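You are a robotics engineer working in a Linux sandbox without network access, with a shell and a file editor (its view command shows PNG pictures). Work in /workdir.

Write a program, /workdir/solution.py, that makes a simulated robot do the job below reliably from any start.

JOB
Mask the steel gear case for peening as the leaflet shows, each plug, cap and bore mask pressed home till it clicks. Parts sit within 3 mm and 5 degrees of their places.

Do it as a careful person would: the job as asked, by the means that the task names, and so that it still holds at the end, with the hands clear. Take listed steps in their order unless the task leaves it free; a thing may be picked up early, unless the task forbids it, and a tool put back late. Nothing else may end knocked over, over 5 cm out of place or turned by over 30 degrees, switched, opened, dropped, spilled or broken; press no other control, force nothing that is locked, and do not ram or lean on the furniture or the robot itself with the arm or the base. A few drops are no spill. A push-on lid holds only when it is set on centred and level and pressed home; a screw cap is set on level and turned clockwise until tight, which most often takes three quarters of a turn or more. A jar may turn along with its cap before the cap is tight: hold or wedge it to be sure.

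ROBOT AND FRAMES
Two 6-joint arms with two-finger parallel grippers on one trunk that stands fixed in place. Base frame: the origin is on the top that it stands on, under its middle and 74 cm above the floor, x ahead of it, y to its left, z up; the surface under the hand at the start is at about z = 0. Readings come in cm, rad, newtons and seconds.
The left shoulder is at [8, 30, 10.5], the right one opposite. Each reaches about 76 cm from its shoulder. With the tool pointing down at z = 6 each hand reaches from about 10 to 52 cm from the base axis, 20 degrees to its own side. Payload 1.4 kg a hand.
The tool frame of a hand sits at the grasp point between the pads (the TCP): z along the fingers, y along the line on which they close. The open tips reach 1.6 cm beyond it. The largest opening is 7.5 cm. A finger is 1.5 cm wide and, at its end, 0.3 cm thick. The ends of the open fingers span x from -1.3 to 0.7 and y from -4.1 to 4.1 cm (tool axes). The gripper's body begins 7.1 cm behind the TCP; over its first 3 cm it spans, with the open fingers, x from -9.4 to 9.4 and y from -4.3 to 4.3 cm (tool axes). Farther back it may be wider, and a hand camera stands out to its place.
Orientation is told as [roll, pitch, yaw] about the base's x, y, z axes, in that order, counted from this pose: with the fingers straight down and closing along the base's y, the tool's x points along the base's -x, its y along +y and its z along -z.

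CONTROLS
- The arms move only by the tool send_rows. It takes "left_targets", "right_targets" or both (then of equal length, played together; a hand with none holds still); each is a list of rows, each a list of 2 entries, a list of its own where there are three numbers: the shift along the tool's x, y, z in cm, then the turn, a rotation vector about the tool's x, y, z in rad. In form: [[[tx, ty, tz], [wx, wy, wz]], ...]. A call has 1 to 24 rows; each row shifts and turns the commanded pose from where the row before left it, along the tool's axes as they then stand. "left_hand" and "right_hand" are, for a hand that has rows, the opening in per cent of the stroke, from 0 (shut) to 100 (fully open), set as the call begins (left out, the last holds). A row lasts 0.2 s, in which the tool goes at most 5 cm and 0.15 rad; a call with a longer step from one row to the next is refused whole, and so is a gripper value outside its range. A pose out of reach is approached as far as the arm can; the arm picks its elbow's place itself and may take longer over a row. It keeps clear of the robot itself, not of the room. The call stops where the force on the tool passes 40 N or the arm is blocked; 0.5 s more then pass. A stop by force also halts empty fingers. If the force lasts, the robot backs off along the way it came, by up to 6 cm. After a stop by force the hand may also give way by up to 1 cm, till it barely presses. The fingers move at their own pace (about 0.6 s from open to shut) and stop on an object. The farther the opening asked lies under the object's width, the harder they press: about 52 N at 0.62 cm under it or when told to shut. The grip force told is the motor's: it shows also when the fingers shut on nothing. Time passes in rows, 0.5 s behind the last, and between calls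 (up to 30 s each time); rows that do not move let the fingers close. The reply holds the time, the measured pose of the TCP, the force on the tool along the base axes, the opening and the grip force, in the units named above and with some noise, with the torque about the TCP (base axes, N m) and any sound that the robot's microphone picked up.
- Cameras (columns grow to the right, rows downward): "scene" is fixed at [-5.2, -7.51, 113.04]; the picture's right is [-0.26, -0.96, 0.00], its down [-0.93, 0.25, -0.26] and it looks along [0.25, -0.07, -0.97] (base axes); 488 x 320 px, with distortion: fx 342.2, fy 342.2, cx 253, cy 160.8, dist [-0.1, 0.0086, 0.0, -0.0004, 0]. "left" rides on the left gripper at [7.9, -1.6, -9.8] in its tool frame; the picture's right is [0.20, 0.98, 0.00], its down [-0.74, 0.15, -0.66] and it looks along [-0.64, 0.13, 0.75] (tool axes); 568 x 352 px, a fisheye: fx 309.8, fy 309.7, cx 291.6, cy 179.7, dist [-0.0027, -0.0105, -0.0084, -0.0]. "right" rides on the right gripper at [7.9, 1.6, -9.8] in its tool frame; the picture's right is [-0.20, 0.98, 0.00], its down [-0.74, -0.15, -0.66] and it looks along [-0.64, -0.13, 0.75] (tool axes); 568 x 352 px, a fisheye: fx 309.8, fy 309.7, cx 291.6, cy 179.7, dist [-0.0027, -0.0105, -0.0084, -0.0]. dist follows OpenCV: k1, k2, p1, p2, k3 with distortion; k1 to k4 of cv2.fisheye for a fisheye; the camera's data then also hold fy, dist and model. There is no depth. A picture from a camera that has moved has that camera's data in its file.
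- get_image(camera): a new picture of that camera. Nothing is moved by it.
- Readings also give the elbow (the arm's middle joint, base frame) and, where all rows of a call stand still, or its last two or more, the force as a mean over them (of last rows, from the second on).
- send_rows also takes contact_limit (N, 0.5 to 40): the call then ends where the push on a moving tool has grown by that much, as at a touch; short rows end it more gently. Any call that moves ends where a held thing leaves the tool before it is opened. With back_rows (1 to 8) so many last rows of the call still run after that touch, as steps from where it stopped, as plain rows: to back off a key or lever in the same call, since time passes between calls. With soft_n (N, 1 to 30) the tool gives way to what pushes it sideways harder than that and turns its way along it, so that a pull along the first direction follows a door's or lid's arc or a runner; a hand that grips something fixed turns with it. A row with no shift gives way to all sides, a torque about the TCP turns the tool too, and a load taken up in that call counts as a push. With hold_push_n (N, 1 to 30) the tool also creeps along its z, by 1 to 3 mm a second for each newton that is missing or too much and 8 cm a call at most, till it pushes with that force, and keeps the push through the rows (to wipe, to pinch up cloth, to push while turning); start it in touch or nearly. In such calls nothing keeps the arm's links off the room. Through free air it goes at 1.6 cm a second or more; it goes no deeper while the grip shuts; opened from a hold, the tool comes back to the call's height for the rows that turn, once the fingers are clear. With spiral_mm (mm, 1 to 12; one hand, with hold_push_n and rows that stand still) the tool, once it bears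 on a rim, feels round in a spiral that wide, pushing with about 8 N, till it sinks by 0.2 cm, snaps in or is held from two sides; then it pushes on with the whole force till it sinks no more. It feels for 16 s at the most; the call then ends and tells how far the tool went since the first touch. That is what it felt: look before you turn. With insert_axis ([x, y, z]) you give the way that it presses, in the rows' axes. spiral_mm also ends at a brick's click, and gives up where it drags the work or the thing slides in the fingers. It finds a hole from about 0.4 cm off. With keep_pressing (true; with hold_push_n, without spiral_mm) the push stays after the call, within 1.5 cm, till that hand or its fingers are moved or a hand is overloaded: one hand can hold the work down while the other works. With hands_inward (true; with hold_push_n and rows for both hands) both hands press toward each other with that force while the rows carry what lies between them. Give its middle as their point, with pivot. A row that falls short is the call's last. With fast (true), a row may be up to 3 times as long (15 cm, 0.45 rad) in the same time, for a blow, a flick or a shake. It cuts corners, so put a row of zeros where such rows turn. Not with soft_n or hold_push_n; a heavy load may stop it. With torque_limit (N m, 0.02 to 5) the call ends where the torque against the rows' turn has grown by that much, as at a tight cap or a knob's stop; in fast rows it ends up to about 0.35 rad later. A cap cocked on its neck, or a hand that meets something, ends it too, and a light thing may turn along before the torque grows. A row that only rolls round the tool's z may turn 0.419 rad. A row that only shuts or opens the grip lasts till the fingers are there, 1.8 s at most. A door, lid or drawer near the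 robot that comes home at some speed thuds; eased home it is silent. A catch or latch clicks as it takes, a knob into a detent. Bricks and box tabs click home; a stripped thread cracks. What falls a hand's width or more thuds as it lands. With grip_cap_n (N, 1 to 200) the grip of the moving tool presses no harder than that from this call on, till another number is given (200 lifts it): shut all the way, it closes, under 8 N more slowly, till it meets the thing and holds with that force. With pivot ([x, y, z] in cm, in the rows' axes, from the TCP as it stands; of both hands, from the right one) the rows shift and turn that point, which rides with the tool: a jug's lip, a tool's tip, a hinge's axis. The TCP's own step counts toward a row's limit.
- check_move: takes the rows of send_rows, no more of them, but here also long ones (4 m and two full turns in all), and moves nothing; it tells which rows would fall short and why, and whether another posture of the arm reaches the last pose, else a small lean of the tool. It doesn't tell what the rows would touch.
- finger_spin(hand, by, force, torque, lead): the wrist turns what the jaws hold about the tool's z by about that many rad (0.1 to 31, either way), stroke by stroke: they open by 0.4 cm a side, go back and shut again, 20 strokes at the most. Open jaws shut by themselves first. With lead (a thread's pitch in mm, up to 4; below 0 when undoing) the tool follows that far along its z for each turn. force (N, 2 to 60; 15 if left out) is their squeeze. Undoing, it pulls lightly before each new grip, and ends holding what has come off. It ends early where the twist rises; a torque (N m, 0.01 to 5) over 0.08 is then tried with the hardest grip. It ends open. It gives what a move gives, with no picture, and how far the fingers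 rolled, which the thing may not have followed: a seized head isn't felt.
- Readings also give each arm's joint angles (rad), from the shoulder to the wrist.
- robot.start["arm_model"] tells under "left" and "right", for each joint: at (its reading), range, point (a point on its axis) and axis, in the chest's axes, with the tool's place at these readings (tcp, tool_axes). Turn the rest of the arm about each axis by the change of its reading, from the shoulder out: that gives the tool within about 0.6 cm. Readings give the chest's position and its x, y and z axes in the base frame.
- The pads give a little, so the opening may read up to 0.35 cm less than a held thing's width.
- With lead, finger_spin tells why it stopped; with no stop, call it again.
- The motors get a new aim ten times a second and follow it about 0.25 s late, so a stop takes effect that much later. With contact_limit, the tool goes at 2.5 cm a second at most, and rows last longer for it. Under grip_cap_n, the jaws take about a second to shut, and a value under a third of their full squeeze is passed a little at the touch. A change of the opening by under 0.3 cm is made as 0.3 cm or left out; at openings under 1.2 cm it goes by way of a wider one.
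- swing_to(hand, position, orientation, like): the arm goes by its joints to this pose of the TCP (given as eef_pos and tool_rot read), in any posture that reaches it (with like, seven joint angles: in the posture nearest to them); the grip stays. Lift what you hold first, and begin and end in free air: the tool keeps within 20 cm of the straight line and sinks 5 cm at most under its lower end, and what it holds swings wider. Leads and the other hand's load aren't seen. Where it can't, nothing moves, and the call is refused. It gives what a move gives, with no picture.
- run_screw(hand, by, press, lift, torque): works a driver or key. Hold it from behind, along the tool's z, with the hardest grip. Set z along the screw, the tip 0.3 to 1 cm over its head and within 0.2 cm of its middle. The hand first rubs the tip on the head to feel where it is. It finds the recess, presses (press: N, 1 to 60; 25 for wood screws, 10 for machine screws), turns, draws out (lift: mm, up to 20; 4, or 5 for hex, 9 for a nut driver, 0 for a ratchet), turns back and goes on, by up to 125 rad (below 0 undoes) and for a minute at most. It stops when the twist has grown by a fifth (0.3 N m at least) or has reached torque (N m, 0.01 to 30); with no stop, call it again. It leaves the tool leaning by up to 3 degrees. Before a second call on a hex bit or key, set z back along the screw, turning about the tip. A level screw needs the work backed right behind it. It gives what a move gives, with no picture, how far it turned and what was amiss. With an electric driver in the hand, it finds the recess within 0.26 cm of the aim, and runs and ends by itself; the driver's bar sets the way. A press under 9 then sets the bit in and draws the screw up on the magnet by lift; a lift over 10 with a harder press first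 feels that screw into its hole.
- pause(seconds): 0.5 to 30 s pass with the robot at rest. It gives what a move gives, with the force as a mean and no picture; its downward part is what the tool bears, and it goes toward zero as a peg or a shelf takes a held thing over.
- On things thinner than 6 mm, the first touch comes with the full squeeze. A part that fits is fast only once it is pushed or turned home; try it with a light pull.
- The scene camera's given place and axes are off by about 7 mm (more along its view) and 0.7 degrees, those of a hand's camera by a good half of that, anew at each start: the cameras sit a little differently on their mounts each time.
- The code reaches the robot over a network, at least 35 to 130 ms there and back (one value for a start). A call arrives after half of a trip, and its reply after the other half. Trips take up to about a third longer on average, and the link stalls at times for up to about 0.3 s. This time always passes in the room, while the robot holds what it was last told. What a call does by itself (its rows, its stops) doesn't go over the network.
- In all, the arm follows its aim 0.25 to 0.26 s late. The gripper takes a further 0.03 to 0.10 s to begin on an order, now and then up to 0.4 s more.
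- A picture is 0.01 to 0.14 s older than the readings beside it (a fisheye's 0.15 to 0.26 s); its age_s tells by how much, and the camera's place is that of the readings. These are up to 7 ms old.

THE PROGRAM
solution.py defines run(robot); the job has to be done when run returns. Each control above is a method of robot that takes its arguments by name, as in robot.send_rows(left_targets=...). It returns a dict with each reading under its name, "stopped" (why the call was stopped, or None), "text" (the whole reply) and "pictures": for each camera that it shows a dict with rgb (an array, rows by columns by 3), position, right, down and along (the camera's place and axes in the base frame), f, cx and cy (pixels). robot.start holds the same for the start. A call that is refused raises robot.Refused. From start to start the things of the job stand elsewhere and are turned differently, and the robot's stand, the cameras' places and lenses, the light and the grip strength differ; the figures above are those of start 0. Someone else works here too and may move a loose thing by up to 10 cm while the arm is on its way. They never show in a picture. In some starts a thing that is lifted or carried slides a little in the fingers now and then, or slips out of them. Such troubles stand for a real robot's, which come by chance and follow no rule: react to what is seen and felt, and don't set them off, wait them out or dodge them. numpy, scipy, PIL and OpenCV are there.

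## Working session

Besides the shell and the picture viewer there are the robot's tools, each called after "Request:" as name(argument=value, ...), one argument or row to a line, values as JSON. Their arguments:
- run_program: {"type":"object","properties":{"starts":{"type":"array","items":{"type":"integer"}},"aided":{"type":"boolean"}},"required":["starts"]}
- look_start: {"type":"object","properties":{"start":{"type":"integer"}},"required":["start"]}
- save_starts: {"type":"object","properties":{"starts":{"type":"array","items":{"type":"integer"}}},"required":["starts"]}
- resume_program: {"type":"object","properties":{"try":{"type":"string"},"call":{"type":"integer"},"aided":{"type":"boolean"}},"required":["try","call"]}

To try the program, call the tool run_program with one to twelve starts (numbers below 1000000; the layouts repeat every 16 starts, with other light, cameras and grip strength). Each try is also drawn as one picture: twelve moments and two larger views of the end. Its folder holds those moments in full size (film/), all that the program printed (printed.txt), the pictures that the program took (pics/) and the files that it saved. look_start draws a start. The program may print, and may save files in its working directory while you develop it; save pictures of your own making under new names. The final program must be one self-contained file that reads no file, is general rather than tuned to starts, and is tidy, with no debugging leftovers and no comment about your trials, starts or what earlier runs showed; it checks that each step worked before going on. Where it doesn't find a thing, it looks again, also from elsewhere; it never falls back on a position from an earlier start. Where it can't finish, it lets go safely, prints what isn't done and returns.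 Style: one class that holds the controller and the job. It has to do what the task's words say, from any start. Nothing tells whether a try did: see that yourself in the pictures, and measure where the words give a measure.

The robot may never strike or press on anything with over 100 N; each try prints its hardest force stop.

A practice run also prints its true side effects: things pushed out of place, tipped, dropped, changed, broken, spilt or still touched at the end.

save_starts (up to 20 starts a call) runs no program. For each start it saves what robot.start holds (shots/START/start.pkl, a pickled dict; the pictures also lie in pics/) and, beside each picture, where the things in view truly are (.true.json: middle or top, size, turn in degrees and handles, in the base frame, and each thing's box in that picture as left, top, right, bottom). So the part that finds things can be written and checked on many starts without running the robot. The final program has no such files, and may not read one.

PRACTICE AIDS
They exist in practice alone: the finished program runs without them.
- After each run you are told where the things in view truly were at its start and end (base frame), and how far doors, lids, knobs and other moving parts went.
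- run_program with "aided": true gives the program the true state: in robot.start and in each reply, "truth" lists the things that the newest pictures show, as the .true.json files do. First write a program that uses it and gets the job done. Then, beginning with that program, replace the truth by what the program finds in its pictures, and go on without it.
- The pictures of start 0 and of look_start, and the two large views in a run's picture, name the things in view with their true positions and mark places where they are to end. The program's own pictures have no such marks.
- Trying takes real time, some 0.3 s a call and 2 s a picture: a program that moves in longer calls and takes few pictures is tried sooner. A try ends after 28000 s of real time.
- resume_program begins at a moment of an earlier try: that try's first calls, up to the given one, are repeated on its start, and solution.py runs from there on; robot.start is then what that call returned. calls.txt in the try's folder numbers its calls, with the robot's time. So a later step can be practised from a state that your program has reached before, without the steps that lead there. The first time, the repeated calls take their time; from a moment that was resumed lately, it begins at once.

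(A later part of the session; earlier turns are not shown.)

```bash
        count = int(max(np.linalg.norm(step[:3]) / pace, np.linalg.norm(step[3:]) / 0.09)) + 1
        shares = np.arange(1, count + 1)[:, None] / count
        return self.follow(hand, self.joints_to(hand, start @ nudge(shares * step)), **options)

    def settle(self, hand, goal, point, within, tries=3):
        """Moves up to a pose and corrects till a point that rides with the tool is within so much of its place."""
        for _ in range(tries):
            miss = (carry(self.tool(hand), [point]) - carry(goal, [point]))[0] @ goal[:3, :3]
            if np.linalg.norm(miss / within) < 1:
                return
            if self.glide(hand, goal):
                raise RuntimeError(f"the {hand} hand met something")

    def swing(self, hand, joints):
        start, goal = self.joints(hand), arm_shape(SIDE[hand], joints)[0]
        try:
            stopped = self.call("swing_to", hand=hand, position=goal[:3, 3].tolist(),
                                orientation=Rotation.from_matrix(goal[:3, :3] @ DOWN).as_euler("xyz").tolist())["stopped"]
            self.note_slack(hand, start, joints)
        except self.robot.Refused:
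            count = int(np.abs(joints - start).sum() / 0.1) + 1
            stopped = self.follow(hand, np.linspace(start, joints, count + 1)[1:])
        if stopped or np.linalg.norm(self.read_pose(hand)[:3, 3] - goal[:3, 3]) > 2.5:
            raise RuntimeError(f"the {hand} arm did not get through: {stopped}")

    def travel(self, hand, goal, alone=True):
        """Takes the tool to a pose by the first route that keeps clear of the bench and of the other hand."""
        if alone:
            self.park(OTHER[hand])
        start, end = self.joints(hand), self.joints_to(hand, goal)
        routes = [[]] + [route for lift in np.outer((0.2, 0.45), [0, -1, 0, 0, 0, 0])
                         for route in ([start + lift], [end + lift], [start + lift, end + lift])]
        tucked = [np.r_[joints[0], PARKED[1:5], joints[5]] for joints in (start, end)]
        routes += [tucked[:1], tucked[1:], tucked]
        heights, points, best = self.heights(), self.load_points(hand), (-np.inf,)
        for route in routes:
            stops = [start] + route + [end]
            tools = self.tool_at(hand, np.vstack([np.linspace(*leg, 30) for leg in zip(stops, stops[1:])]))
            spare = np.inf
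            for space, wanted in ((self.clearance(heights, tools, points), 2.5), (self.apart(hand, tools), 5.0)):
                way = np.linalg.norm(tools[:, None, :3, 3] - tools[[0, -1], :3, 3], axis=-1)
                spare = min(spare, (space - np.minimum(wanted, (space[[0, -1]] - 0.5 + 0.1 * way).min(1))).min())
            if spare > best[0]:
                best = (spare, stops)
            if spare >= 0:
                break
        if best[0] < -1.5:
            raise RuntimeError(f"no free way for the {hand} hand")
        for before, stop in zip(best[1], best[1][1:]):
            for joints in np.linspace(before, stop, int(abs(stop[0] - before[0]) / 1.5) + 2)[1:]:
                self.swing(hand, joints)

    def park(self, hand):
        joints = PARKED * [SIDE[hand], 1, 1, 1, 1, 1]
        if np.abs(self.joints(hand) - joints).max() > 0.15:
            self.travel(hand, self.tool_at(hand, joints), alone=False)

    def set_gap(self, hand, gap):
        if abs(self.gap(hand) - gap) > 0.2:
            self.call("send_rows", **{hand + "_targets": [STILL], hand + "_hand": float(100 * gap / STROKE)})

    def shut(self, hand, kind, place):
        self.call("send_rows", **{hand + "_targets": [STILL] * 2, hand + "_hand": 0})
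        if self.gap(hand) < 0.25:
            raise RuntimeError(f"the {hand} hand shut on nothing")
        self.held[hand] = SimpleNamespace(kind=kind, grip=centred(np.linalg.inv(self.tool(hand)) @ place, kind))

    def release(self, hand, spare=0.9):
        self.held[hand] = None
        self.set_gap(hand, self.gap(hand) + spare)

    # ------------------------------------------------------------ looking

    def look(self, camera):
        self.call("pause", seconds=0.5)
        view = make_view(self.robot.get_image(camera=camera)["pictures"][camera])
        view.camera, view.readings = camera, {hand: (self.joints(hand), self.gap(hand)) for hand in SIDE}
        add_colours(view)
        return self.place_camera(view)

    def place_camera(self, view):
        """Gives a picture its camera's true pose, as far as known, and the pixels that the robot itself fills."""
        view.hands = [(self.tool_at(hand, joints), gap) for hand, (joints, gap) in view.readings.items()]
        view.pose, blocked = view.told, np.zeros(view.rgb.shape[:2], np.uint8)
        if view.camera in SIDE:
            joints, gap = view.readings[view.camera]
            view.tool = self.tool_at(view.camera, joints)
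            view.pose = view.tool @ self.mount(view.camera)
            blocked = blocked_by_hand(view, view.tool, gap)
        view.blocked = grown(blocked, 2) > 0
        return view

    def shows(self, hand, tools, points):
        """Which points of the bench a hand's camera shows from each of these poses, and from how far."""
        lens, cameras = self.lens[hand], tools @ self.mount(hand)
        lens.pose = self.mount(hand)
        free = grown(blocked_by_hand(lens, np.eye(4), self.gap(hand)), 8) == 0
        seen = carry(np.linalg.inv(cameras), points)
        spots = pixels(lens, seen)
        column, row = np.moveaxis(np.clip(spots, 0, np.array(free.shape[::-1]) - 1).astype(int), -1, 0)
        return inside(lens, spots, 14) & free[row, column], np.linalg.norm(seen, axis=-1)

    def lookouts(self, hand):
        """A fresh set of poses high over the bench that this arm reaches."""
        low, high = np.array([[-1.7, -0.7, 1.0, -0.6, -0.7, -1.8], [1.7, 0.7, 2.7, 1.4, 0.7, 1.8]])
        tools = self.tool_at(hand, self.random.uniform(low, high, (9000, 6)))
        x, y, z = tools[:, :3, 3].T
        tools = tools[(tools[:, 2, 2] < -0.5) & (z > 9) & (z < 28) & (x > 12) & (y * SIDE[hand] > -10) & (abs(y) < 58)]
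        return tools[self.clearance(self.heights(), tools, hand_points(STROKE)) > 4][:700]

    def aim_at(self, hand, point, distance, chance):
        """A pose from which the camera looks down on a point, clear of the fingers; None if there is none."""
        lens = self.lens[hand]
        lens.pose = self.mount(hand)
        sight = rays(lens, lens.centre * [1, 0.45])
        leans = turn(list(product((0, -0.3, 0.3), np.arange(-0.75, 0.76, 0.25), [0])))
        axes = (HEADINGS[:, None] @ DOWN @ leans).reshape(-1, 3, 3)
        tools = pose(point - axes @ (lens.pose[:3, 3] + distance * sight), axes)
        room = self.room(hand, tools)
        fine = (room > 0.05) & (self.clearance(self.heights(), tools, hand_points(self.gap(hand))) > 2.5)
        score = (np.minimum(room, 0.3) - 2 * (axes @ sight)[:, 2] + chance * self.random.random(len(tools))
                 - 0.02 * np.abs(joints_for(SIDE[hand], tools)[:, 3:] - [1.0, 0, 0]).sum(1))
        return tools[np.where(fine, score, -np.inf).argmax()] if fine.any() else None

    # ------------------------------------------------------------ finding the case and the arms' errors

    def see_fingers(self, view):
        hand, slope = view.camera, {}

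        def strength(spots, normals, reach):
            slope.setdefault(reach, slopes(view, min(2.0, 0.5 + 0.15 * reach)))
            return (sample(slope[reach], spots) * normals).sum(-1) / 0.8

        edges = finger_edges(view.readings[hand][1])
        seen = np.linalg.inv(self.mount(hand))
        stiffness = adjoint(seen).T @ np.diag(ERROR_SPREAD[10:] ** -2.0) @ adjoint(seen)
        fit = fit_edges(view, seen, lambda _: edges, strength, (22, 14, 8, 5, 3, 2, 2), stiffness)
        if fit and fit.share > 0.6 and fit.hits > getattr(self.finger_fits.get(hand), "hits", 0):
            spread = np.linalg.inv(fit.firmness + 0.2 * stiffness) + np.diag([0.03] * 3 + [0.003] * 3) ** 2
            fit.weights = np.linalg.cholesky(np.linalg.inv(spread)).T
            self.finger_fits[hand] = fit
            self.reckon()

    def see_case(self, view, case=None):
        """Fits the case in a hand camera's picture; None if it is not about where it is thought to be."""
        covered = view.blocked.astype(np.uint8)
        for index in self.filled:
            silhouette(view, seat_place(self.case, index), PARTS[SEATS[index][0]].shape, covered)
        held = self.held[view.camera]
        if held is not None:
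            silhouette(view, view.tool @ held.grip, PARTS[held.kind].shape, covered)
        covered = grown(covered, 3)
        edges, strength = case_edges(self.filled), case_strength(view, covered)
        seen = np.linalg.inv(view.pose) @ (self.case if case is None else case)
        stiffness = np.diag(np.array([2.0] * 3 + [0.1] * 3) ** -2)
        for search in (False, True):
            start = search_case(view, seen, self.filled, covered) if search else seen
            fit = fit_edges(view, start, lambda _: edges, strength, (7, 5, 4, 3, 2, 2), stiffness)
            if fit and fit.hits > 80 and fit.share > 0.55:
                return fit
        return None

    def learn(self, view, fit):
        """Adds a sight of the case to those from which the arms' errors are reckoned."""
        spread = adjoint(fit.seen) @ np.linalg.inv(fit.firmness) @ adjoint(fit.seen).T
        spread += np.diag([0.05] * 3 + [0.0025] * 3) ** 2
        self.case_fits.append(SimpleNamespace(
            hand=view.camera, joints=view.readings[view.camera][0], camera=np.linalg.inv(fit.seen),
            weights=np.linalg.cholesky(np.linalg.inv(spread)).T))
        self.reckon()
        self.place_camera(view)

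    def reckon(self):
        """Finds the joint errors, camera mounts and place of the case that best explain all sights so far."""
        start = np.eye(4) if self.case is None else self.case

        def case_at(values):
            return start @ pose([values[32], values[33], 0], turn(UP * values[34]))

        def misses(values):
            found = [values[32:] / [2.0, 2.0, 0.1]]
            for hand, errors in zip(SIDE, values[:32].reshape(2, 16)):
                found.append(errors / ERROR_SPREAD)
                mount, fingers = self.mount(hand, errors), self.finger_fits.get(hand)
                if fingers:
                    found.append(fingers.weights @ step_between(fingers.seen, np.linalg.inv(mount)))
                fits = [fit for fit in self.case_fits if fit.hand == hand]
                if fits:
                    joints, cameras, weights = (np.array([getattr(fit, name) for fit in fits])
                                                for name in ("joints", "camera", "weights"))
                    steps = step_between(case_at(values) @ cameras, self.tool_at(hand, joints, errors) @ mount)
                    found.append((weights @ steps[..., None]).ravel())
            return np.concatenate(found)

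        values = least_squares(misses, np.r_[self.errors["left"], self.errors["right"], 0, 0, 0], loss="soft_l1",
                               f_scale=2.0, x_scale=np.r_[ERROR_SPREAD, ERROR_SPREAD, 1, 1, 0.03], max_nfev=25).x
        self.errors = dict(zip(SIDE, values[:32].reshape(2, 16)))
        if self.case is not None:
            self.case = case_at(values)

    def case_views(self, hand):
        """Poses that show much of the case, each as unlike the ones before it as can be."""
        tools = self.lookouts(hand)
        shown, distance = self.shows(hand, tools, carry(self.case, case_edges()[0][::12]))
        slant = (tools @ self.mount(hand))[:, 2, 3] / distance.mean(1)
        worth = shown.mean(1) * ramp(slant, 0.4, 0.7) * ramp(distance.mean(1), 55, 25)
        joints, novelty = joints_for(SIDE[hand], tools) * [1.5, 2, 2, 1.5, 1.5, 0.6], np.full(len(tools), 2.5)
        while True:
            best = (worth * novelty).argmax()
            novelty = np.minimum(novelty, np.linalg.norm(joints - joints[best], axis=1))
            yield tools[best]

    def find_case(self):
        for hand in SIDE:
            self.park(hand)
        view = self.look("scene")
        self.case = find_case_from_above(view, self.filled)[0]
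        return view

    def calibrate(self):
        """Looks at the case from several poses of each arm; returns the pictures."""
        for hand in SIDE:
            self.set_gap(hand, STROKE)
        views = [self.find_case()]
        for hand in sorted(SIDE, key=lambda hand: -SIDE[hand] * self.case[1, 3]):
            good = 0
            for _, tool in zip(range(12), self.case_views(hand)):
                self.travel(hand, tool)
                views.append(self.look(hand))
                self.see_fingers(views[-1])
                view = self.place_camera(views[-1])
                cases = [self.case] + [self.case @ pose(axes=turn(UP * np.pi))] * (not self.case_fits)
                fits = [(fit.hits, k, fit) for k, fit in enumerate(self.see_case(view, case) for case in cases) if fit]
                if fits:
                    self.case = cases[max(fits)[1]]
                    self.learn(view, max(fits)[2])
                    good += 1
                if good == 5:
                    break
            if good < 3 or hand not in self.finger_fits:
                raise RuntimeError(f"the {hand} camera could not make out the case and the fingers")
        return views

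    # ------------------------------------------------------------ finding the parts

    def lose(self, kind, point):
        """Notes where a part was last known to be, so that it is looked for there."""
        self.parts.append(SimpleNamespace(kind=kind, spot=point * [1, 1, 0] + UP * 0.8, place=None, worth=0.5, fails=0))

    def loose_blobs(self, view, kind):
        """The patches of a kind's colour that are not on a seated part and lie on the bench."""
        found = []
        seats = [middle(seat_place(self.case, index), kind) for index in self.filled if SEATS[index][0] == kind]
        for blob in blobs(view, kind):
            sight = rays(view, blob.centre)
            seated = any(np.linalg.norm(np.cross(seat - view.pose[:3, 3], sight)) < 1.0 for seat in seats)
            reach = min(np.hypot(blob.spot[0] - 6, blob.spot[1] - 30 * side) for side in SIDE.values())
            steel = kind == "white" and self.on_case(on_level(view, blob.centre, BOSS_TOP), 0.3)
            if not seated and not steel and reach < 64 and blob.spot[0] > 0 and sight[2] < -0.45:
                found.append(blob)
        return found

    def note_bench(self, view):
        if view.camera not in SIDE:
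            return
        near = np.linalg.norm(GRID[..., :2] - view.pose[:2, 3], axis=-1) < 1.4 * view.pose[2, 3]
        clear = cv2.erode(((view.wood | view.coloured) & ~view.blocked).astype(np.float32), np.ones((3, 3)))
        for height in (0, 1.4):
            spots = project(view, GRID[near] + UP * height)
            self.bare[near] |= inside(view, spots) & (sample(clear, spots) > 0.5)

    def note_parts(self, view):
        for kind in ORDER:
            for blob in self.loose_blobs(view, kind):
                around = (grown(blob.mask, 9) > grown(blob.mask, 4)) & ~view.blocked
                bench = (view.wood | (view.light < 0.38))[around].mean() if around.any() else 0
                worth = bench * np.exp(-np.log(blob.size) ** 2) * (1 if view.camera in SIDE else 0.4)
                if worth < 0.15 or self.tall[cells(blob.spot)] > 2.5:
                    continue
                known = [part for part in self.parts if part.kind == kind
                         and np.linalg.norm(part.spot - blob.spot) < 1.4 + PARTS[kind].radius]
                if not known:
                    self.parts.append(SimpleNamespace(kind=kind, spot=blob.spot, place=None, worth=worth, fails=0))
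                elif worth > known[0].worth:
                    known[0].spot, known[0].worth = blob.spot, worth

    def sweep(self, views=()):
        """Looks the bench over with both hands' cameras, till all within reach has been seen."""
        points = GRID[::8, ::8].reshape(-1, 3)
        reach = np.min([np.hypot(points[:, 0] - 6, points[:, 1] - 30 * side) for side in SIDE.values()], 0)
        wanted = (reach > 8) & (reach < 60) & (points[:, 0] > 4) & (points[:, 0] < 58) & (abs(points[:, 1] + 15) < 65)
        points, views = points[wanted], [self.place_camera(view) for view in views]

        def covers(hand, tools):
            shown, distance = self.shows(hand, tools, points)
            return shown & (distance < 48) & ((tools @ self.mount(hand))[:, 2, 3, None] > 0.62 * distance)

        unseen = np.ones(len(points))
        for view in views:
            self.note_bench(view)
            if view.camera in SIDE:
                unseen *= 1 - 0.8 * covers(view.camera, view.tool[None])[0]
        self.map_bench()
        for hand in SIDE:
            self.set_gap(hand, STROKE)
            tools = self.lookouts(hand)
            cover = covers(hand, tools)
            for _ in range(5):
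                gain = cover @ (unseen * (points[:, 1] * SIDE[hand] > -6))
                if gain.max() < 20:
                    break
                self.travel(hand, tools[gain.argmax()])
                views.append(self.look(hand))
                self.note_bench(views[-1])
                unseen *= 1 - 0.9 * cover[gain.argmax()]
        self.map_bench()
        for view in views:
            self.note_parts(view)

    def floors_near(self, spot):
        """The heights of the surfaces on which a part that shows here may rest."""
        around = spot + np.vstack([ring(12) * radius for radius in (0.5, 1.5, 2.5)])
        if self.on_case(around, 0).any():
            return (0.0, PLATE[2], BOSS_TOP + 0.1)
        return (0.0, 1.6) if self.low[cells(around)].any() else (0.0,)

    def make_out(self, view, part):
        """Finds the pose of a loose part in a close picture; False if nothing like it shows near its place."""
        kind, fits = part.kind, []
        if part.place is not None:
            fit = track_part(view, kind, part.place, (0.4, 0.15, 0.15), 12)
            if fit and fit.share > 0.8:
                fits.append((fit.share, fit))
        near = sorted(self.loose_blobs(view, kind), key=lambda blob: np.linalg.norm(blob.spot - part.spot))
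        if not fits and near and np.linalg.norm(near[0].spot - part.spot) < 12:
            for guess in resting_guesses(view, kind, near[0], self.floors_near(near[0].spot))[:4]:
                fit = track_part(view, kind, guess.place, (0.4, 0.15, 0.12), 6)
                if fit and fit.share > 0.5 and guess.match > 0.4:
                    fits.append((fit.share + guess.match - 0.08 * guess.odd, fit))
        if not fits:
            return False
        part.place = max(fits, key=lambda fit: fit[0])[1].place
        if PARTS[kind].is_cap:
            end, facing, tone = cap_mouth(view, kind, part.place)
            if facing > 0.25 and (tone < 0.7) == bool(end):
                part.place = flipped(part.place, kind)
        part.spot, part.worth = middle(part.place, kind), 1.0
        self.parts = [other for other in self.parts if other is part or other.kind != kind
                      or np.linalg.norm(other.spot - part.spot) > 1.4 + PARTS[kind].radius]
        return True

    def examine(self, part):
        """Takes a close look at a part, with the hand that will likely pick it up."""
        reach = {hand: np.hypot(part.spot[0] - 6, part.spot[1] - 30 * side) for hand, side in SIDE.items()}
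        fitters = self.fitters(part.kind)
        pickers = fitters if PARTS[part.kind].lying is None else [OTHER[hand] for hand in fitters]
        hands = sorted(SIDE, key=lambda hand: reach[hand] - 100 * (hand in pickers and reach[hand] < 46))
        looks = 0
        for hand, distance in product(hands, (19, 24, 30)):
            tool = self.aim_at(hand, part.spot, distance, 0.5 * (looks + part.fails))
            if tool is None:
                continue
            self.travel(hand, tool)
            view = self.look(hand)
            self.note_bench(view)
            if self.make_out(view, part):
                return self.map_bench()
            looks += 1
            if looks > (part.worth > 0.45):
                break
        self.parts.remove(part)
        raise RuntimeError(f"no {NAMES[part.kind]} where one seemed to be")

    def next_part(self, kind):
        """The part to take next; if none is known, the bench is searched again."""
        def known():
            return [part for part in self.parts if part.kind == kind]

        if not known():
            for hand in SIDE:
                self.park(hand)
            self.note_parts(self.look("scene"))
        if not known():
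            self.sweep()
        if not known():
            raise RuntimeError(f"no {NAMES[kind]} in sight")
        return max(known(), key=lambda part: part.worth + (part.place is not None) - 0.7 * part.fails)

    # ------------------------------------------------------------ handling a part

    def open_seats(self, kind):
        return [index for index, seat in enumerate(SEATS) if seat[0] == kind and index not in self.filled]

    def seat_poses(self, hand, kind, grip):
        """For each open seat and heading: the seat, the tool's pose with the part home, and the joints' room."""
        seats = np.repeat(self.open_seats(kind), len(HEADINGS))
        tools = np.vstack([seat_place(self.case, index) @ pose(axes=HEADINGS) @ np.linalg.inv(grip)
                           for index in self.open_seats(kind)])
        above = shifted(tools, UP * (way_in(kind) + HOVER))
        return seats, tools, np.minimum(self.room(hand, tools), self.room(hand, above))

    def fitters(self, kind):
        """The hands that reach an open seat of this kind; those that do so with ease, if there are any."""
        room = {hand: self.seat_poses(hand, kind, head_hold(kind, PARTS[kind].take))[2].max() for hand in SIDE}
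        return [hand for hand in SIDE if room[hand] >= min(0.15, max(room.values()))]

    def useful(self, hand, use, fitters):
        return (use == "fit" and hand in fitters) or (use == "pass" and OTHER[hand] in fitters)

    def plan_pick(self, part):
        fitters, ways = self.fitters(part.kind), grips(part.kind, part.place)
        for careful in (True, False):
            heights, best = self.heights(part, careful), None
            for hand, way in product(SIDE, ways):
                if not len(way.tools):
                    continue
                room = np.minimum(self.room(hand, way.tools), self.room(hand, backed(way.tools, STANDOFF)))
                points = hand_points(way.gap)
                space = np.min([self.clearance(heights, backed(way.tools, by), points) for by in (0, 1.5)], 0)
                change = np.linalg.norm(step_between(self.tool(hand), backed(way.tools, STANDOFF))
                                        / ([3.0] * 3 + [0.5] * 3), axis=1)
                score = (2 * np.minimum(room, 0.2) - way.cost - 0.1 * np.minimum(change, 1.5)
                         + self.useful(hand, way.use, fitters) * (1.0 if part.fails < 2 else -0.2)
                         + 0.2 * min(part.fails, 3) * self.random.random(len(room)))
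                score[(room < 0.04) | (space < 0)] = -np.inf
                if score.max() > (-np.inf if best is None else best.score):
                    use = way.use if self.useful(hand, way.use, fitters) else "move"
                    best = SimpleNamespace(score=score.max(), hand=hand, tool=way.tools[score.argmax()],
                                           gap=way.gap, use=use)
            if best:
                return best
        raise RuntimeError(f"no way to take a {NAMES[part.kind]}")

    def pick(self, part):
        """Lifts a part, after a last look from just above it; returns the plan that it was taken by."""
        plan = self.plan_pick(part)
        for _ in range(4):
            hand, above = plan.hand, backed(plan.tool, STANDOFF)
            self.set_gap(hand, plan.gap)
            self.travel(hand, above)
            if not self.make_out(self.look(hand), part):
                part.place = None
                raise RuntimeError(f"lost sight of a {NAMES[part.kind]}")
            plan = self.plan_pick(part)
            change = step_between(above, backed(plan.tool, STANDOFF))
            if plan.hand == hand and np.linalg.norm(change[:3]) < 1.6 and np.linalg.norm(change[3:]) < 0.35:
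                break
        else:
            raise RuntimeError(f"a {NAMES[part.kind]} shows differently in each picture")
        place, part.place = part.place, None
        self.set_gap(hand, plan.gap)
        self.glide(hand, backed(plan.tool, 1.6))
        stopped = self.glide(hand, plan.tool, contact_limit=15)
        if stopped and step_between(self.tool(hand), plan.tool)[2] > 0.35:
            raise RuntimeError(f"the fingers met something beside a {NAMES[part.kind]}")
        if not stopped:
            self.settle(hand, plan.tool, UP * TIP, np.array([0.12, 0.2, 0.25]), 2)
        self.shut(hand, part.kind, place)
        self.parts.remove(part)
        self.glide(hand, shifted(backed(self.tool(hand), 1.5), UP * 2.5))
        return plan

    def put_down(self, hand):
        """Sets the held part on a free spot, placed and turned so that it can be taken as its seat needs."""
        held = self.held[hand]
        kind, heights = held.kind, self.heights()
        resting = resting_like(self.tool(hand) @ held.grip, kind)
        free = cv2.distanceTransform((heights == 0).astype(np.uint8), cv2.DIST_L2, 5) * CELL - PARTS[kind].radius
        spots = GRID[::8, ::8][(free[::8, ::8] > 2.2) & (GRID[::8, ::8, 0] > 12)]
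        spots = spots[(abs(spots[:, 1]) < 36) & (spots[:, 0] < 46)]
        turns = pose(spots[:, None], HEADINGS[::2]).reshape(-1, 4, 4)
        tools = turns @ resting @ np.linalg.inv(held.grip)
        room = np.minimum(self.room(hand, tools), self.room(hand, shifted(tools, UP * STANDOFF)))
        onward, fitters = np.full(len(tools), -1.0), self.fitters(kind)
        for picker, way in product(SIDE, grips(kind, resting)):
            if self.useful(picker, way.use, fitters) and len(way.tools):
                for tool in way.tools[(way.cost <= way.cost.min()) & (way.cost < 0.1)][::6]:
                    onward = np.maximum(onward, self.room(picker, turns @ backed(tool, STANDOFF)))
        score = np.minimum(room, 0.15) + np.minimum(onward, 0.3) + 0.04 * np.minimum(free[cells(turns[:, :3, 3])], 6)
        order = [k for k in np.argsort(-score)[:600] if room[k] > 0.04]
        order = [k for k, space in zip(order, self.clearance(heights, backed(tools[order], 0.3),
                                                             hand_points(self.gap(hand) + 1))) if space > 0]
        if not order:
            raise RuntimeError(f"no free spot for a {NAMES[kind]}")
        tool, place = tools[order[0]], turns[order[0]] @ resting
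        self.travel(hand, shifted(tool, UP * STANDOFF))
        self.glide(hand, shifted(tool, UP * 0.8))
        self.glide(hand, tool, contact_limit=8)
        self.release(hand)
        self.parts.append(SimpleNamespace(kind=kind, spot=middle(place, kind), place=place, worth=1.0, fails=0))
        self.glide(hand, backed(self.tool(hand), STANDOFF))

    def see_held(self, view, hand):
        """Finds in the hand's own picture how the part lies in its fingers."""
        held = self.held[hand]
        fit = track_part(view, held.kind, view.tool @ held.grip, (0.25, 0.12, 0.08), 12)
        if not fit or fit.share < 0.5:
            raise RuntimeError(f"the {NAMES[held.kind]} does not lie in the fingers as it should")
        held.grip = np.linalg.inv(view.tool) @ fit.place

    def plan_pass(self, giver):
        """The giver's pose for a pass, and which of the two crossed poses the taker has."""
        held, taker = self.held[giver], OTHER[giver]
        if giver not in self.meetings:
            spots = np.array(list(product((17, 21, 25, 30, 35), (-12, -6, 0, 6, 12), (7, 10, 13))), float)
            leans = turn(list(product(np.arange(-1.2, 1.21, 0.3), np.arange(-1.2, 1.21, 0.3), [0])))
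            self.meetings[giver] = pose(spots[:, None], (HEADINGS[::2, None] @ DOWN @ leans).reshape(-1, 3, 3))
            self.meetings[giver] = self.meetings[giver][self.room(giver, self.meetings[giver]) > 0.25]
        tools = self.meetings[giver]
        takers = taker_poses(tools @ held.grip, tools, held.kind, PARTS[held.kind].take)
        room = np.minimum(np.minimum(self.room(taker, takers), self.room(taker, backed(takers, 9))),
                          self.room(giver, tools))
        wrists = carry(takers, [[-4.4, 0, -26]])[..., 0, :2], carry(tools, [[-4.4, 0, -20]])[..., 0, :2]
        post = np.minimum(*(np.linalg.norm(wrist, axis=-1) for wrist in wrists))
        score = (np.minimum(room, 0.45) - 0.015 * tools[:, 2, 3] - 0.15 * self.on_case(tools[:, :3, 3], 4)
                 - np.maximum(17 - post, 0))
        heights = self.heights()
        for crossing, index in zip(*np.unravel_index(np.argsort(-score, axis=None)[:3000], score.shape)):
            poses = np.array([tools[index], takers[crossing, index], backed(takers[crossing, index], 9)])
            if room[crossing, index] > 0.1 and self.clearance(heights, poses, hand_points(3)).min() > 2.5:
                return tools[index], crossing
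        raise RuntimeError("no place for the hands to meet")

    def pass_on(self, giver):
        """Passes a part that is held by its foot to the other hand, which takes it by the head."""
        taker, held = OTHER[giver], self.held[giver]
        kind, part = held.kind, PARTS[held.kind]
        self.travel(giver, self.plan_pass(giver)[0])
        view = self.look(giver)
        self.see_held(view, giver)
        tool, crossing = self.plan_pass(giver)
        if np.linalg.norm(step_between(self.tool(giver), tool) / ([2.0] * 3 + [0.2] * 3)) > 1:
            crossing = int(np.argmax(self.room(taker, taker_poses(view.tool @ held.grip, view.tool, kind, part.take))))
        gap = 2 * part.head + 1.0
        for take in np.arange(part.take, 0.5, -0.1):
            fingers = carry(taker_poses(held.grip, np.eye(4), kind, take)[crossing], np.vstack(finger_points(gap)))
            if not (fingers[:, 0] < EDGE + 0.22)[fingers[:, 2] < TIP + 0.2].any():
                break
        else:
            raise RuntimeError(f"too little of the {NAMES[kind]} stands out of the fingers")
        place = self.tool(giver) @ held.grip
        goal = taker_poses(place, self.tool(giver), kind, take)[crossing]
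        self.set_gap(taker, gap)
        self.travel(taker, backed(goal, 9), alone=False)
        self.glide(taker, backed(goal, 2.2), pace=2.5)
        view = self.look(taker)
        fit = track_part(view, kind, self.tool(giver) @ held.grip, (0.5, 0.25, 0.05), 22)
        if not fit or fit.share < 0.5:
            raise RuntimeError(f"the {taker} camera does not make out the {NAMES[kind]} in the other hand")
        if part.is_cap and cap_mouth(view, kind, fit.place)[2] < 0.6:
            held.grip = flipped(held.grip, kind)
            raise RuntimeError(f"the {NAMES[kind]} is held the wrong way round")
        goal = taker_poses(fit.place, self.tool(giver), kind, take)[crossing]
        self.settle(taker, goal, UP * TIP, np.array([0.12, 0.15, 0.15]))
        self.shut(taker, kind, fit.place)
        self.release(giver)
        self.glide(giver, self.tool(giver) @ pose([-3.5, 0, -2.5]))
        self.park(giver)

    def fit(self, hand):
        """Takes the held part to an open seat and presses it home."""
        held = self.held[hand]
        kind = held.kind
        seats, tools, room = self.seat_poses(hand, kind, held.grip)
        above = shifted(tools, UP * (way_in(kind) + HOVER))
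        shown = self.shows(hand, above, carry(self.case, case_edges()[0][::12]))[0].mean(1)
        others = self.seat_poses(OTHER[hand], kind, held.grip)[2].reshape(-1, len(HEADINGS)).max(1)
        score = (2 * np.minimum(room, 0.25) + np.minimum(shown, 0.5) - 0.3 * (others > 0.15).repeat(len(HEADINGS))
                 - 5 * (room < 0.03) - 5 * (self.clearance(self.heights(), tools, hand_points(3)[-50:]) < 0.5))
        best = score.argmax()
        seat = seats[best]
        self.travel(hand, above[best])
        view = self.look(hand)
        case = self.see_case(view)
        if not case:
            raise RuntimeError("the case is not where it was")
        self.learn(view, case)
        self.see_held(view, hand)
        home = seat_place(view.pose @ case.seen, seat)
        upright = pose(home[:3, 3], axes_from(home[:3, 2], (view.tool @ held.grip)[:3, 0]))
        goal = upright @ np.linalg.inv(held.grip)
        self.settle(hand, shifted(goal, UP * (way_in(kind) + 0.3)), held.grip[:3, 3], np.array([0.05, 0.05, 0.2]), 5)
        self.press(hand, seat, goal)
        self.release(hand)
        self.filled.add(seat)
        self.glide(hand, shifted(self.tool(hand), UP * 3.5))

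    def press(self, hand, seat, goal):
        held = self.held[hand]
        reply = self.call("send_rows", **{hand + "_targets": [STILL] * 5}, hold_push_n=25, spiral_mm=4,
                          insert_axis=(-held.grip[:3, 2]).tolist())
        self.slack[hand] = np.zeros(6)

    # ------------------------------------------------------------ the job

    def advance(self, kind):
        """Brings one part a step nearer: to its seat, or to a spot from which it can be taken there."""
        part = self.next_part(kind)
        try:
            if part.place is None:
                self.examine(part)
            plan = self.pick(part)
        except RuntimeError:
            part.fails += 1
            raise
        if plan.use == "move":
            self.put_down(plan.hand)
        elif plan.use == "pass":
            self.pass_on(plan.hand)
            self.fit(OTHER[plan.hand])
        else:
            self.fit(plan.hand)

    def let_go(self):
        """Backs both hands off, and puts down what they hold."""
        for hand in sorted(SIDE, key=lambda hand: self.held[hand] is not None):
            try:
                tool = self.tool(hand)
                if self.apart(hand, tool) < 5 or self.clearance(self.heights(), tool, self.load_points(hand)) < 2:
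                    self.glide(hand, backed(tool, STANDOFF))
                if self.held[hand] is not None:
                    self.put_down(hand)
            except RuntimeError as trouble:
                print(f"While letting go: {trouble}.")

    def work(self):
        self.sweep(self.calibrate())
        for kind in ORDER:
            for _ in range(8 + 4 * len(self.open_seats(kind))):
                if not self.open_seats(kind):
                    break
                try:
                    self.advance(kind)
                except RuntimeError as trouble:
                    print(f"Trying again: {trouble}.")
                    self.let_go()
            if self.open_seats(kind):
                return

    def run(self):
        try:
            self.work()
            for hand in SIDE:
                self.park(hand)
        except RuntimeError as trouble:
            print(f"Stopped: {trouble}.")
        missing = [NAMES[kind] for kind in ORDER for _ in self.open_seats(kind)]
        print("Not fitted: " + ", ".join(missing) + "." if missing else "The case is masked.")


def run(robot):
    Masker(robot).run()
E
python3 - <<'E'
s=open('src/e_job.py').read()
s=s.replace("FRICTION_LEAD(path[-1] - np.vstack([start, path])[-2])","JOINT_FRICTION * np.clip((path[-1] - np.vstack([start, path])[-2]) / 0.0015, -1, 1)")
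s=s.replace('''ERROR_SPREAD =''','''PARKED = np.array([0.7, -0.35, 2.1, 1.3, 0.0, 0.0])
STANDOFF = 3.5
HOVER = 1.2
ERROR_SPREAD =''',1)
open('src/e_job.py','w').write(s)
s=open('src/d_plan.py').read()
s=s.replace('''def grips(kind''','''def way_in(kind):
    """How far a part goes into or onto its seat."""
    return BOSSES[kind][2] - BOSS_TOP if PARTS[kind].is_cap else 1.0


def centred(grip, kind):
    """A part's pose in the tool's frame once the pads have squared it between them, if they hold it by its sides."""
    if abs(grip[1, 2]) > 0.5:
        return grip
    axes = axes_from(grip[:3, 2] * [1, 0, 1], grip[:3, 0])
    return pose(middle(grip, kind) * [1, 0, 1] - axes[:, 2] * PARTS[kind].length / 2, axes)


def resting_like(place, kind):
    """The pose, on the bench at the origin, in which to set down a part that is now held in this one."""
    axis, part = place[:3, 2], PARTS[kind]
    if part.lying is None or (part.is_cap and axis[2] > 0.9):
        tilt = 0
    elif abs(axis[2]) > 0.6:
        tilt = 0.7 if axis[2] > 0 else np.pi - 0.85
    else:
        tilt = part.lying
    wanted = unit(axis * [1, 1, 0] + [1e-6, 0, 0]) * np.sin(tilt) + UP * np.cos(tilt)
    across = np.cross(axis, wanted)
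    result = pose(axes=turn(unit(across) * np.arctan2(np.linalg.norm(across), axis @ wanted)) @ place[:3, :3])
    return shifted(result, -middle(result, kind) * [1, 1, 0] - UP * underside(result, kind))


def grips(kind''',1)
open('src/d_plan.py','w').write(s)
s=open('src/a_geom.py').read()
s=s.replace('''from scipy.spatial.transform''','''from scipy.optimize import least_squares
from scipy.spatial import cKDTree
from scipy.spatial.transform''')
a=s.index('def joint_room');b=s.index('def joint_error');s=s[:a]+s[b:]
open('src/a_geom.py','w').write(s)
E
cat > dev_tail.py <<'E'


# ======== development tail
import pickle as _pk, time as _tm, traceback as _tb
np.set_printoptions(precision=2, suppress=True, linewidth=170)
_LOG = []
_NOTES = open("notes.txt", "w")
def note(*a): print(*a, file=_NOTES, flush=True)
class Recorder:
    def __init__(s, robot): s.r = robot; s.start = robot.start; s.Refused = robot.Refused; _LOG.append(("start", {}, robot.start)); s.n = 0
    def __getattr__(s, name):
        def f(**k):
            s.n += 1
            try: r = getattr(s.r, name)(**k)
            except s.Refused as e: _LOG.append((name, k, str(e))); note("   refused", name, e); raise
            _LOG.append((name, k, r))
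            extra = [l for l in r["text"].split("\n") if not l.startswith(("left", "right", "chest", "clock"))] if name != "get_image" else []
            if r.get("stopped") or extra: note("   reply", s.n, name, r.get("stopped"), extra)
            return r
        return f
_track = track_part
_VIEWS = []
def track_part(view, kind, place, spread, span):
    f = _track(view, kind, place, spread, span)
    note("   track", view.n, kind, None if not f else f"share {f.share:.2f} hits {f.hits} moved {(middle(f.place,kind)-middle(place,kind))} turn {np.degrees(np.arccos(min(1,f.place[:3,2]@place[:3,2]))):.0f} mid {middle(f.place,kind)} tilt {np.degrees(np.arccos(f.place[2,2])):.0f}" + (f" mouth {np.round(cap_mouth(view,kind,f.place),2)}" if PARTS[kind].is_cap else ""))
    _VIEWS.append((view.n, kind, view.pose, place, f and f.place, f and f.share, view.hands, spread, span))
    return f
class Dev(Masker):
    def look(s, camera):
        v = super().look(camera); v.n = s.robot.n; return v
    def see_case(s, view, case=None):
        f = super().see_case(view, case)
        note("   case", view.n, view.camera, None if not f else f"share {f.share:.2f} hits {f.hits} off {step_between(s.case, view.pose @ f.seen) * [1,1,1,57,57,57]}")
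        return f
    def plan_pick(s, part):
        p = super().plan_pick(part); note("   plan", p.hand, p.use, round(p.gap, 2), "z", p.tool[:3, 2], "score %.2f" % p.score); return p
    def settle(s, hand, goal, point, within, tries=3):
        n = s.robot.n; super().settle(hand, goal, point, within, tries)
        note("   settle", s.robot.n - n, (carry(s.tool(hand), [point]) - carry(goal, [point]))[0] @ goal[:3, :3])
    def shut(s, hand, kind, place):
        try: super().shut(hand, kind, place)
        finally: note("   shut", hand, s.gap(hand), s.now[hand + "_gripper_force"])
    def see_held(s, view, hand):
        super().see_held(view, hand); g = s.held[hand].grip; note("   held foot", g[:3, 3], "axis", g[:3, 2])
    def sweep(s, views=()):
        super().sweep(views)
        for h in SIDE: note("errors", h, np.degrees(s.errors[h][:10]), s.errors[h][10:13], np.degrees(s.errors[h][13:]))
        note("case", s.case[:3, 3], [(p.kind, p.spot[:2].round(0).tolist(), round(float(p.worth), 2)) for p in sorted(s.parts, key=lambda p: p.kind)])
        cv2.imwrite("map.png", np.clip(s.heights()[::-1, ::-1] * 20, 0, 255).astype(np.uint8))
def _wrap(name):
    base = getattr(Dev, name)
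    def f(s, *a, **k):
        note(f"[{s.robot.n} t={s.now['clock']:.0f} real={_tm.time()-_T0:.0f}]", name, *[(x.kind, x.spot) if hasattr(x, "spot") else x for x in a if isinstance(x, (str, int, np.integer)) or hasattr(x, "spot")])
        try: return base(s, *a, **k)
        except RuntimeError as e:
            if name in ("advance", "calibrate"): note("!!", e)
            raise
    setattr(Dev, name, f)
for _n in ("calibrate", "sweep", "advance", "examine", "pick", "put_down", "pass_on", "fit", "press", "let_go"): _wrap(_n)
_T0 = _tm.time()
#EXTRA
def run(robot):
    m = Dev(Recorder(robot))
    try: m.run()
    except KeyboardInterrupt: pass
    except Exception: note(_tb.format_exc()); print(_tb.format_exc()[-1200:])
    finally:
        note("end", m.now["clock"], _tm.time() - _T0)
        _pk.dump((_LOG, _VIEWS, {k: v for k, v in m.__dict__.items() if k not in ("robot", "meetings", "now")}), open("log.pkl", "wb"))
E
cat > build.sh <<'E'
#!/bin/bash
# build.sh final | dev [extra.py]
cd /workdir
cat src/a_geom.py src/b_things.py src/c_vision.py src/d_plan.py src/e_job.py > core.py
if [ "$1" = final ]; then cp core.py solution.py; else
python3 - "$2" <<'P'
import sys
t=open('dev_tail.py').read()
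if sys.argv[1]: t=t.replace('#EXTRA',open(sys.argv[1]).read())
open('solution.py','w').write(open('core.py').read()+t)
P
fi
python3 -m pyflakes core.py 2>/dev/null; python3 -c "import core"
E
chmod +x build.sh; ./build.sh dev
python3 - <<'E'
from core import *
T=arm_shape(1,PARKED);print(T[0].round(2),T[2])
E
```

```text
[[-0.76 -0.64  0.07 18.19]
 [-0.64  0.76  0.06 40.27]
 [-0.09  0.   -1.   12.5 ]
 [ 0.    0.    0.    1.  ]] [ 0.60594886 25.4566534  35.28943962]
```

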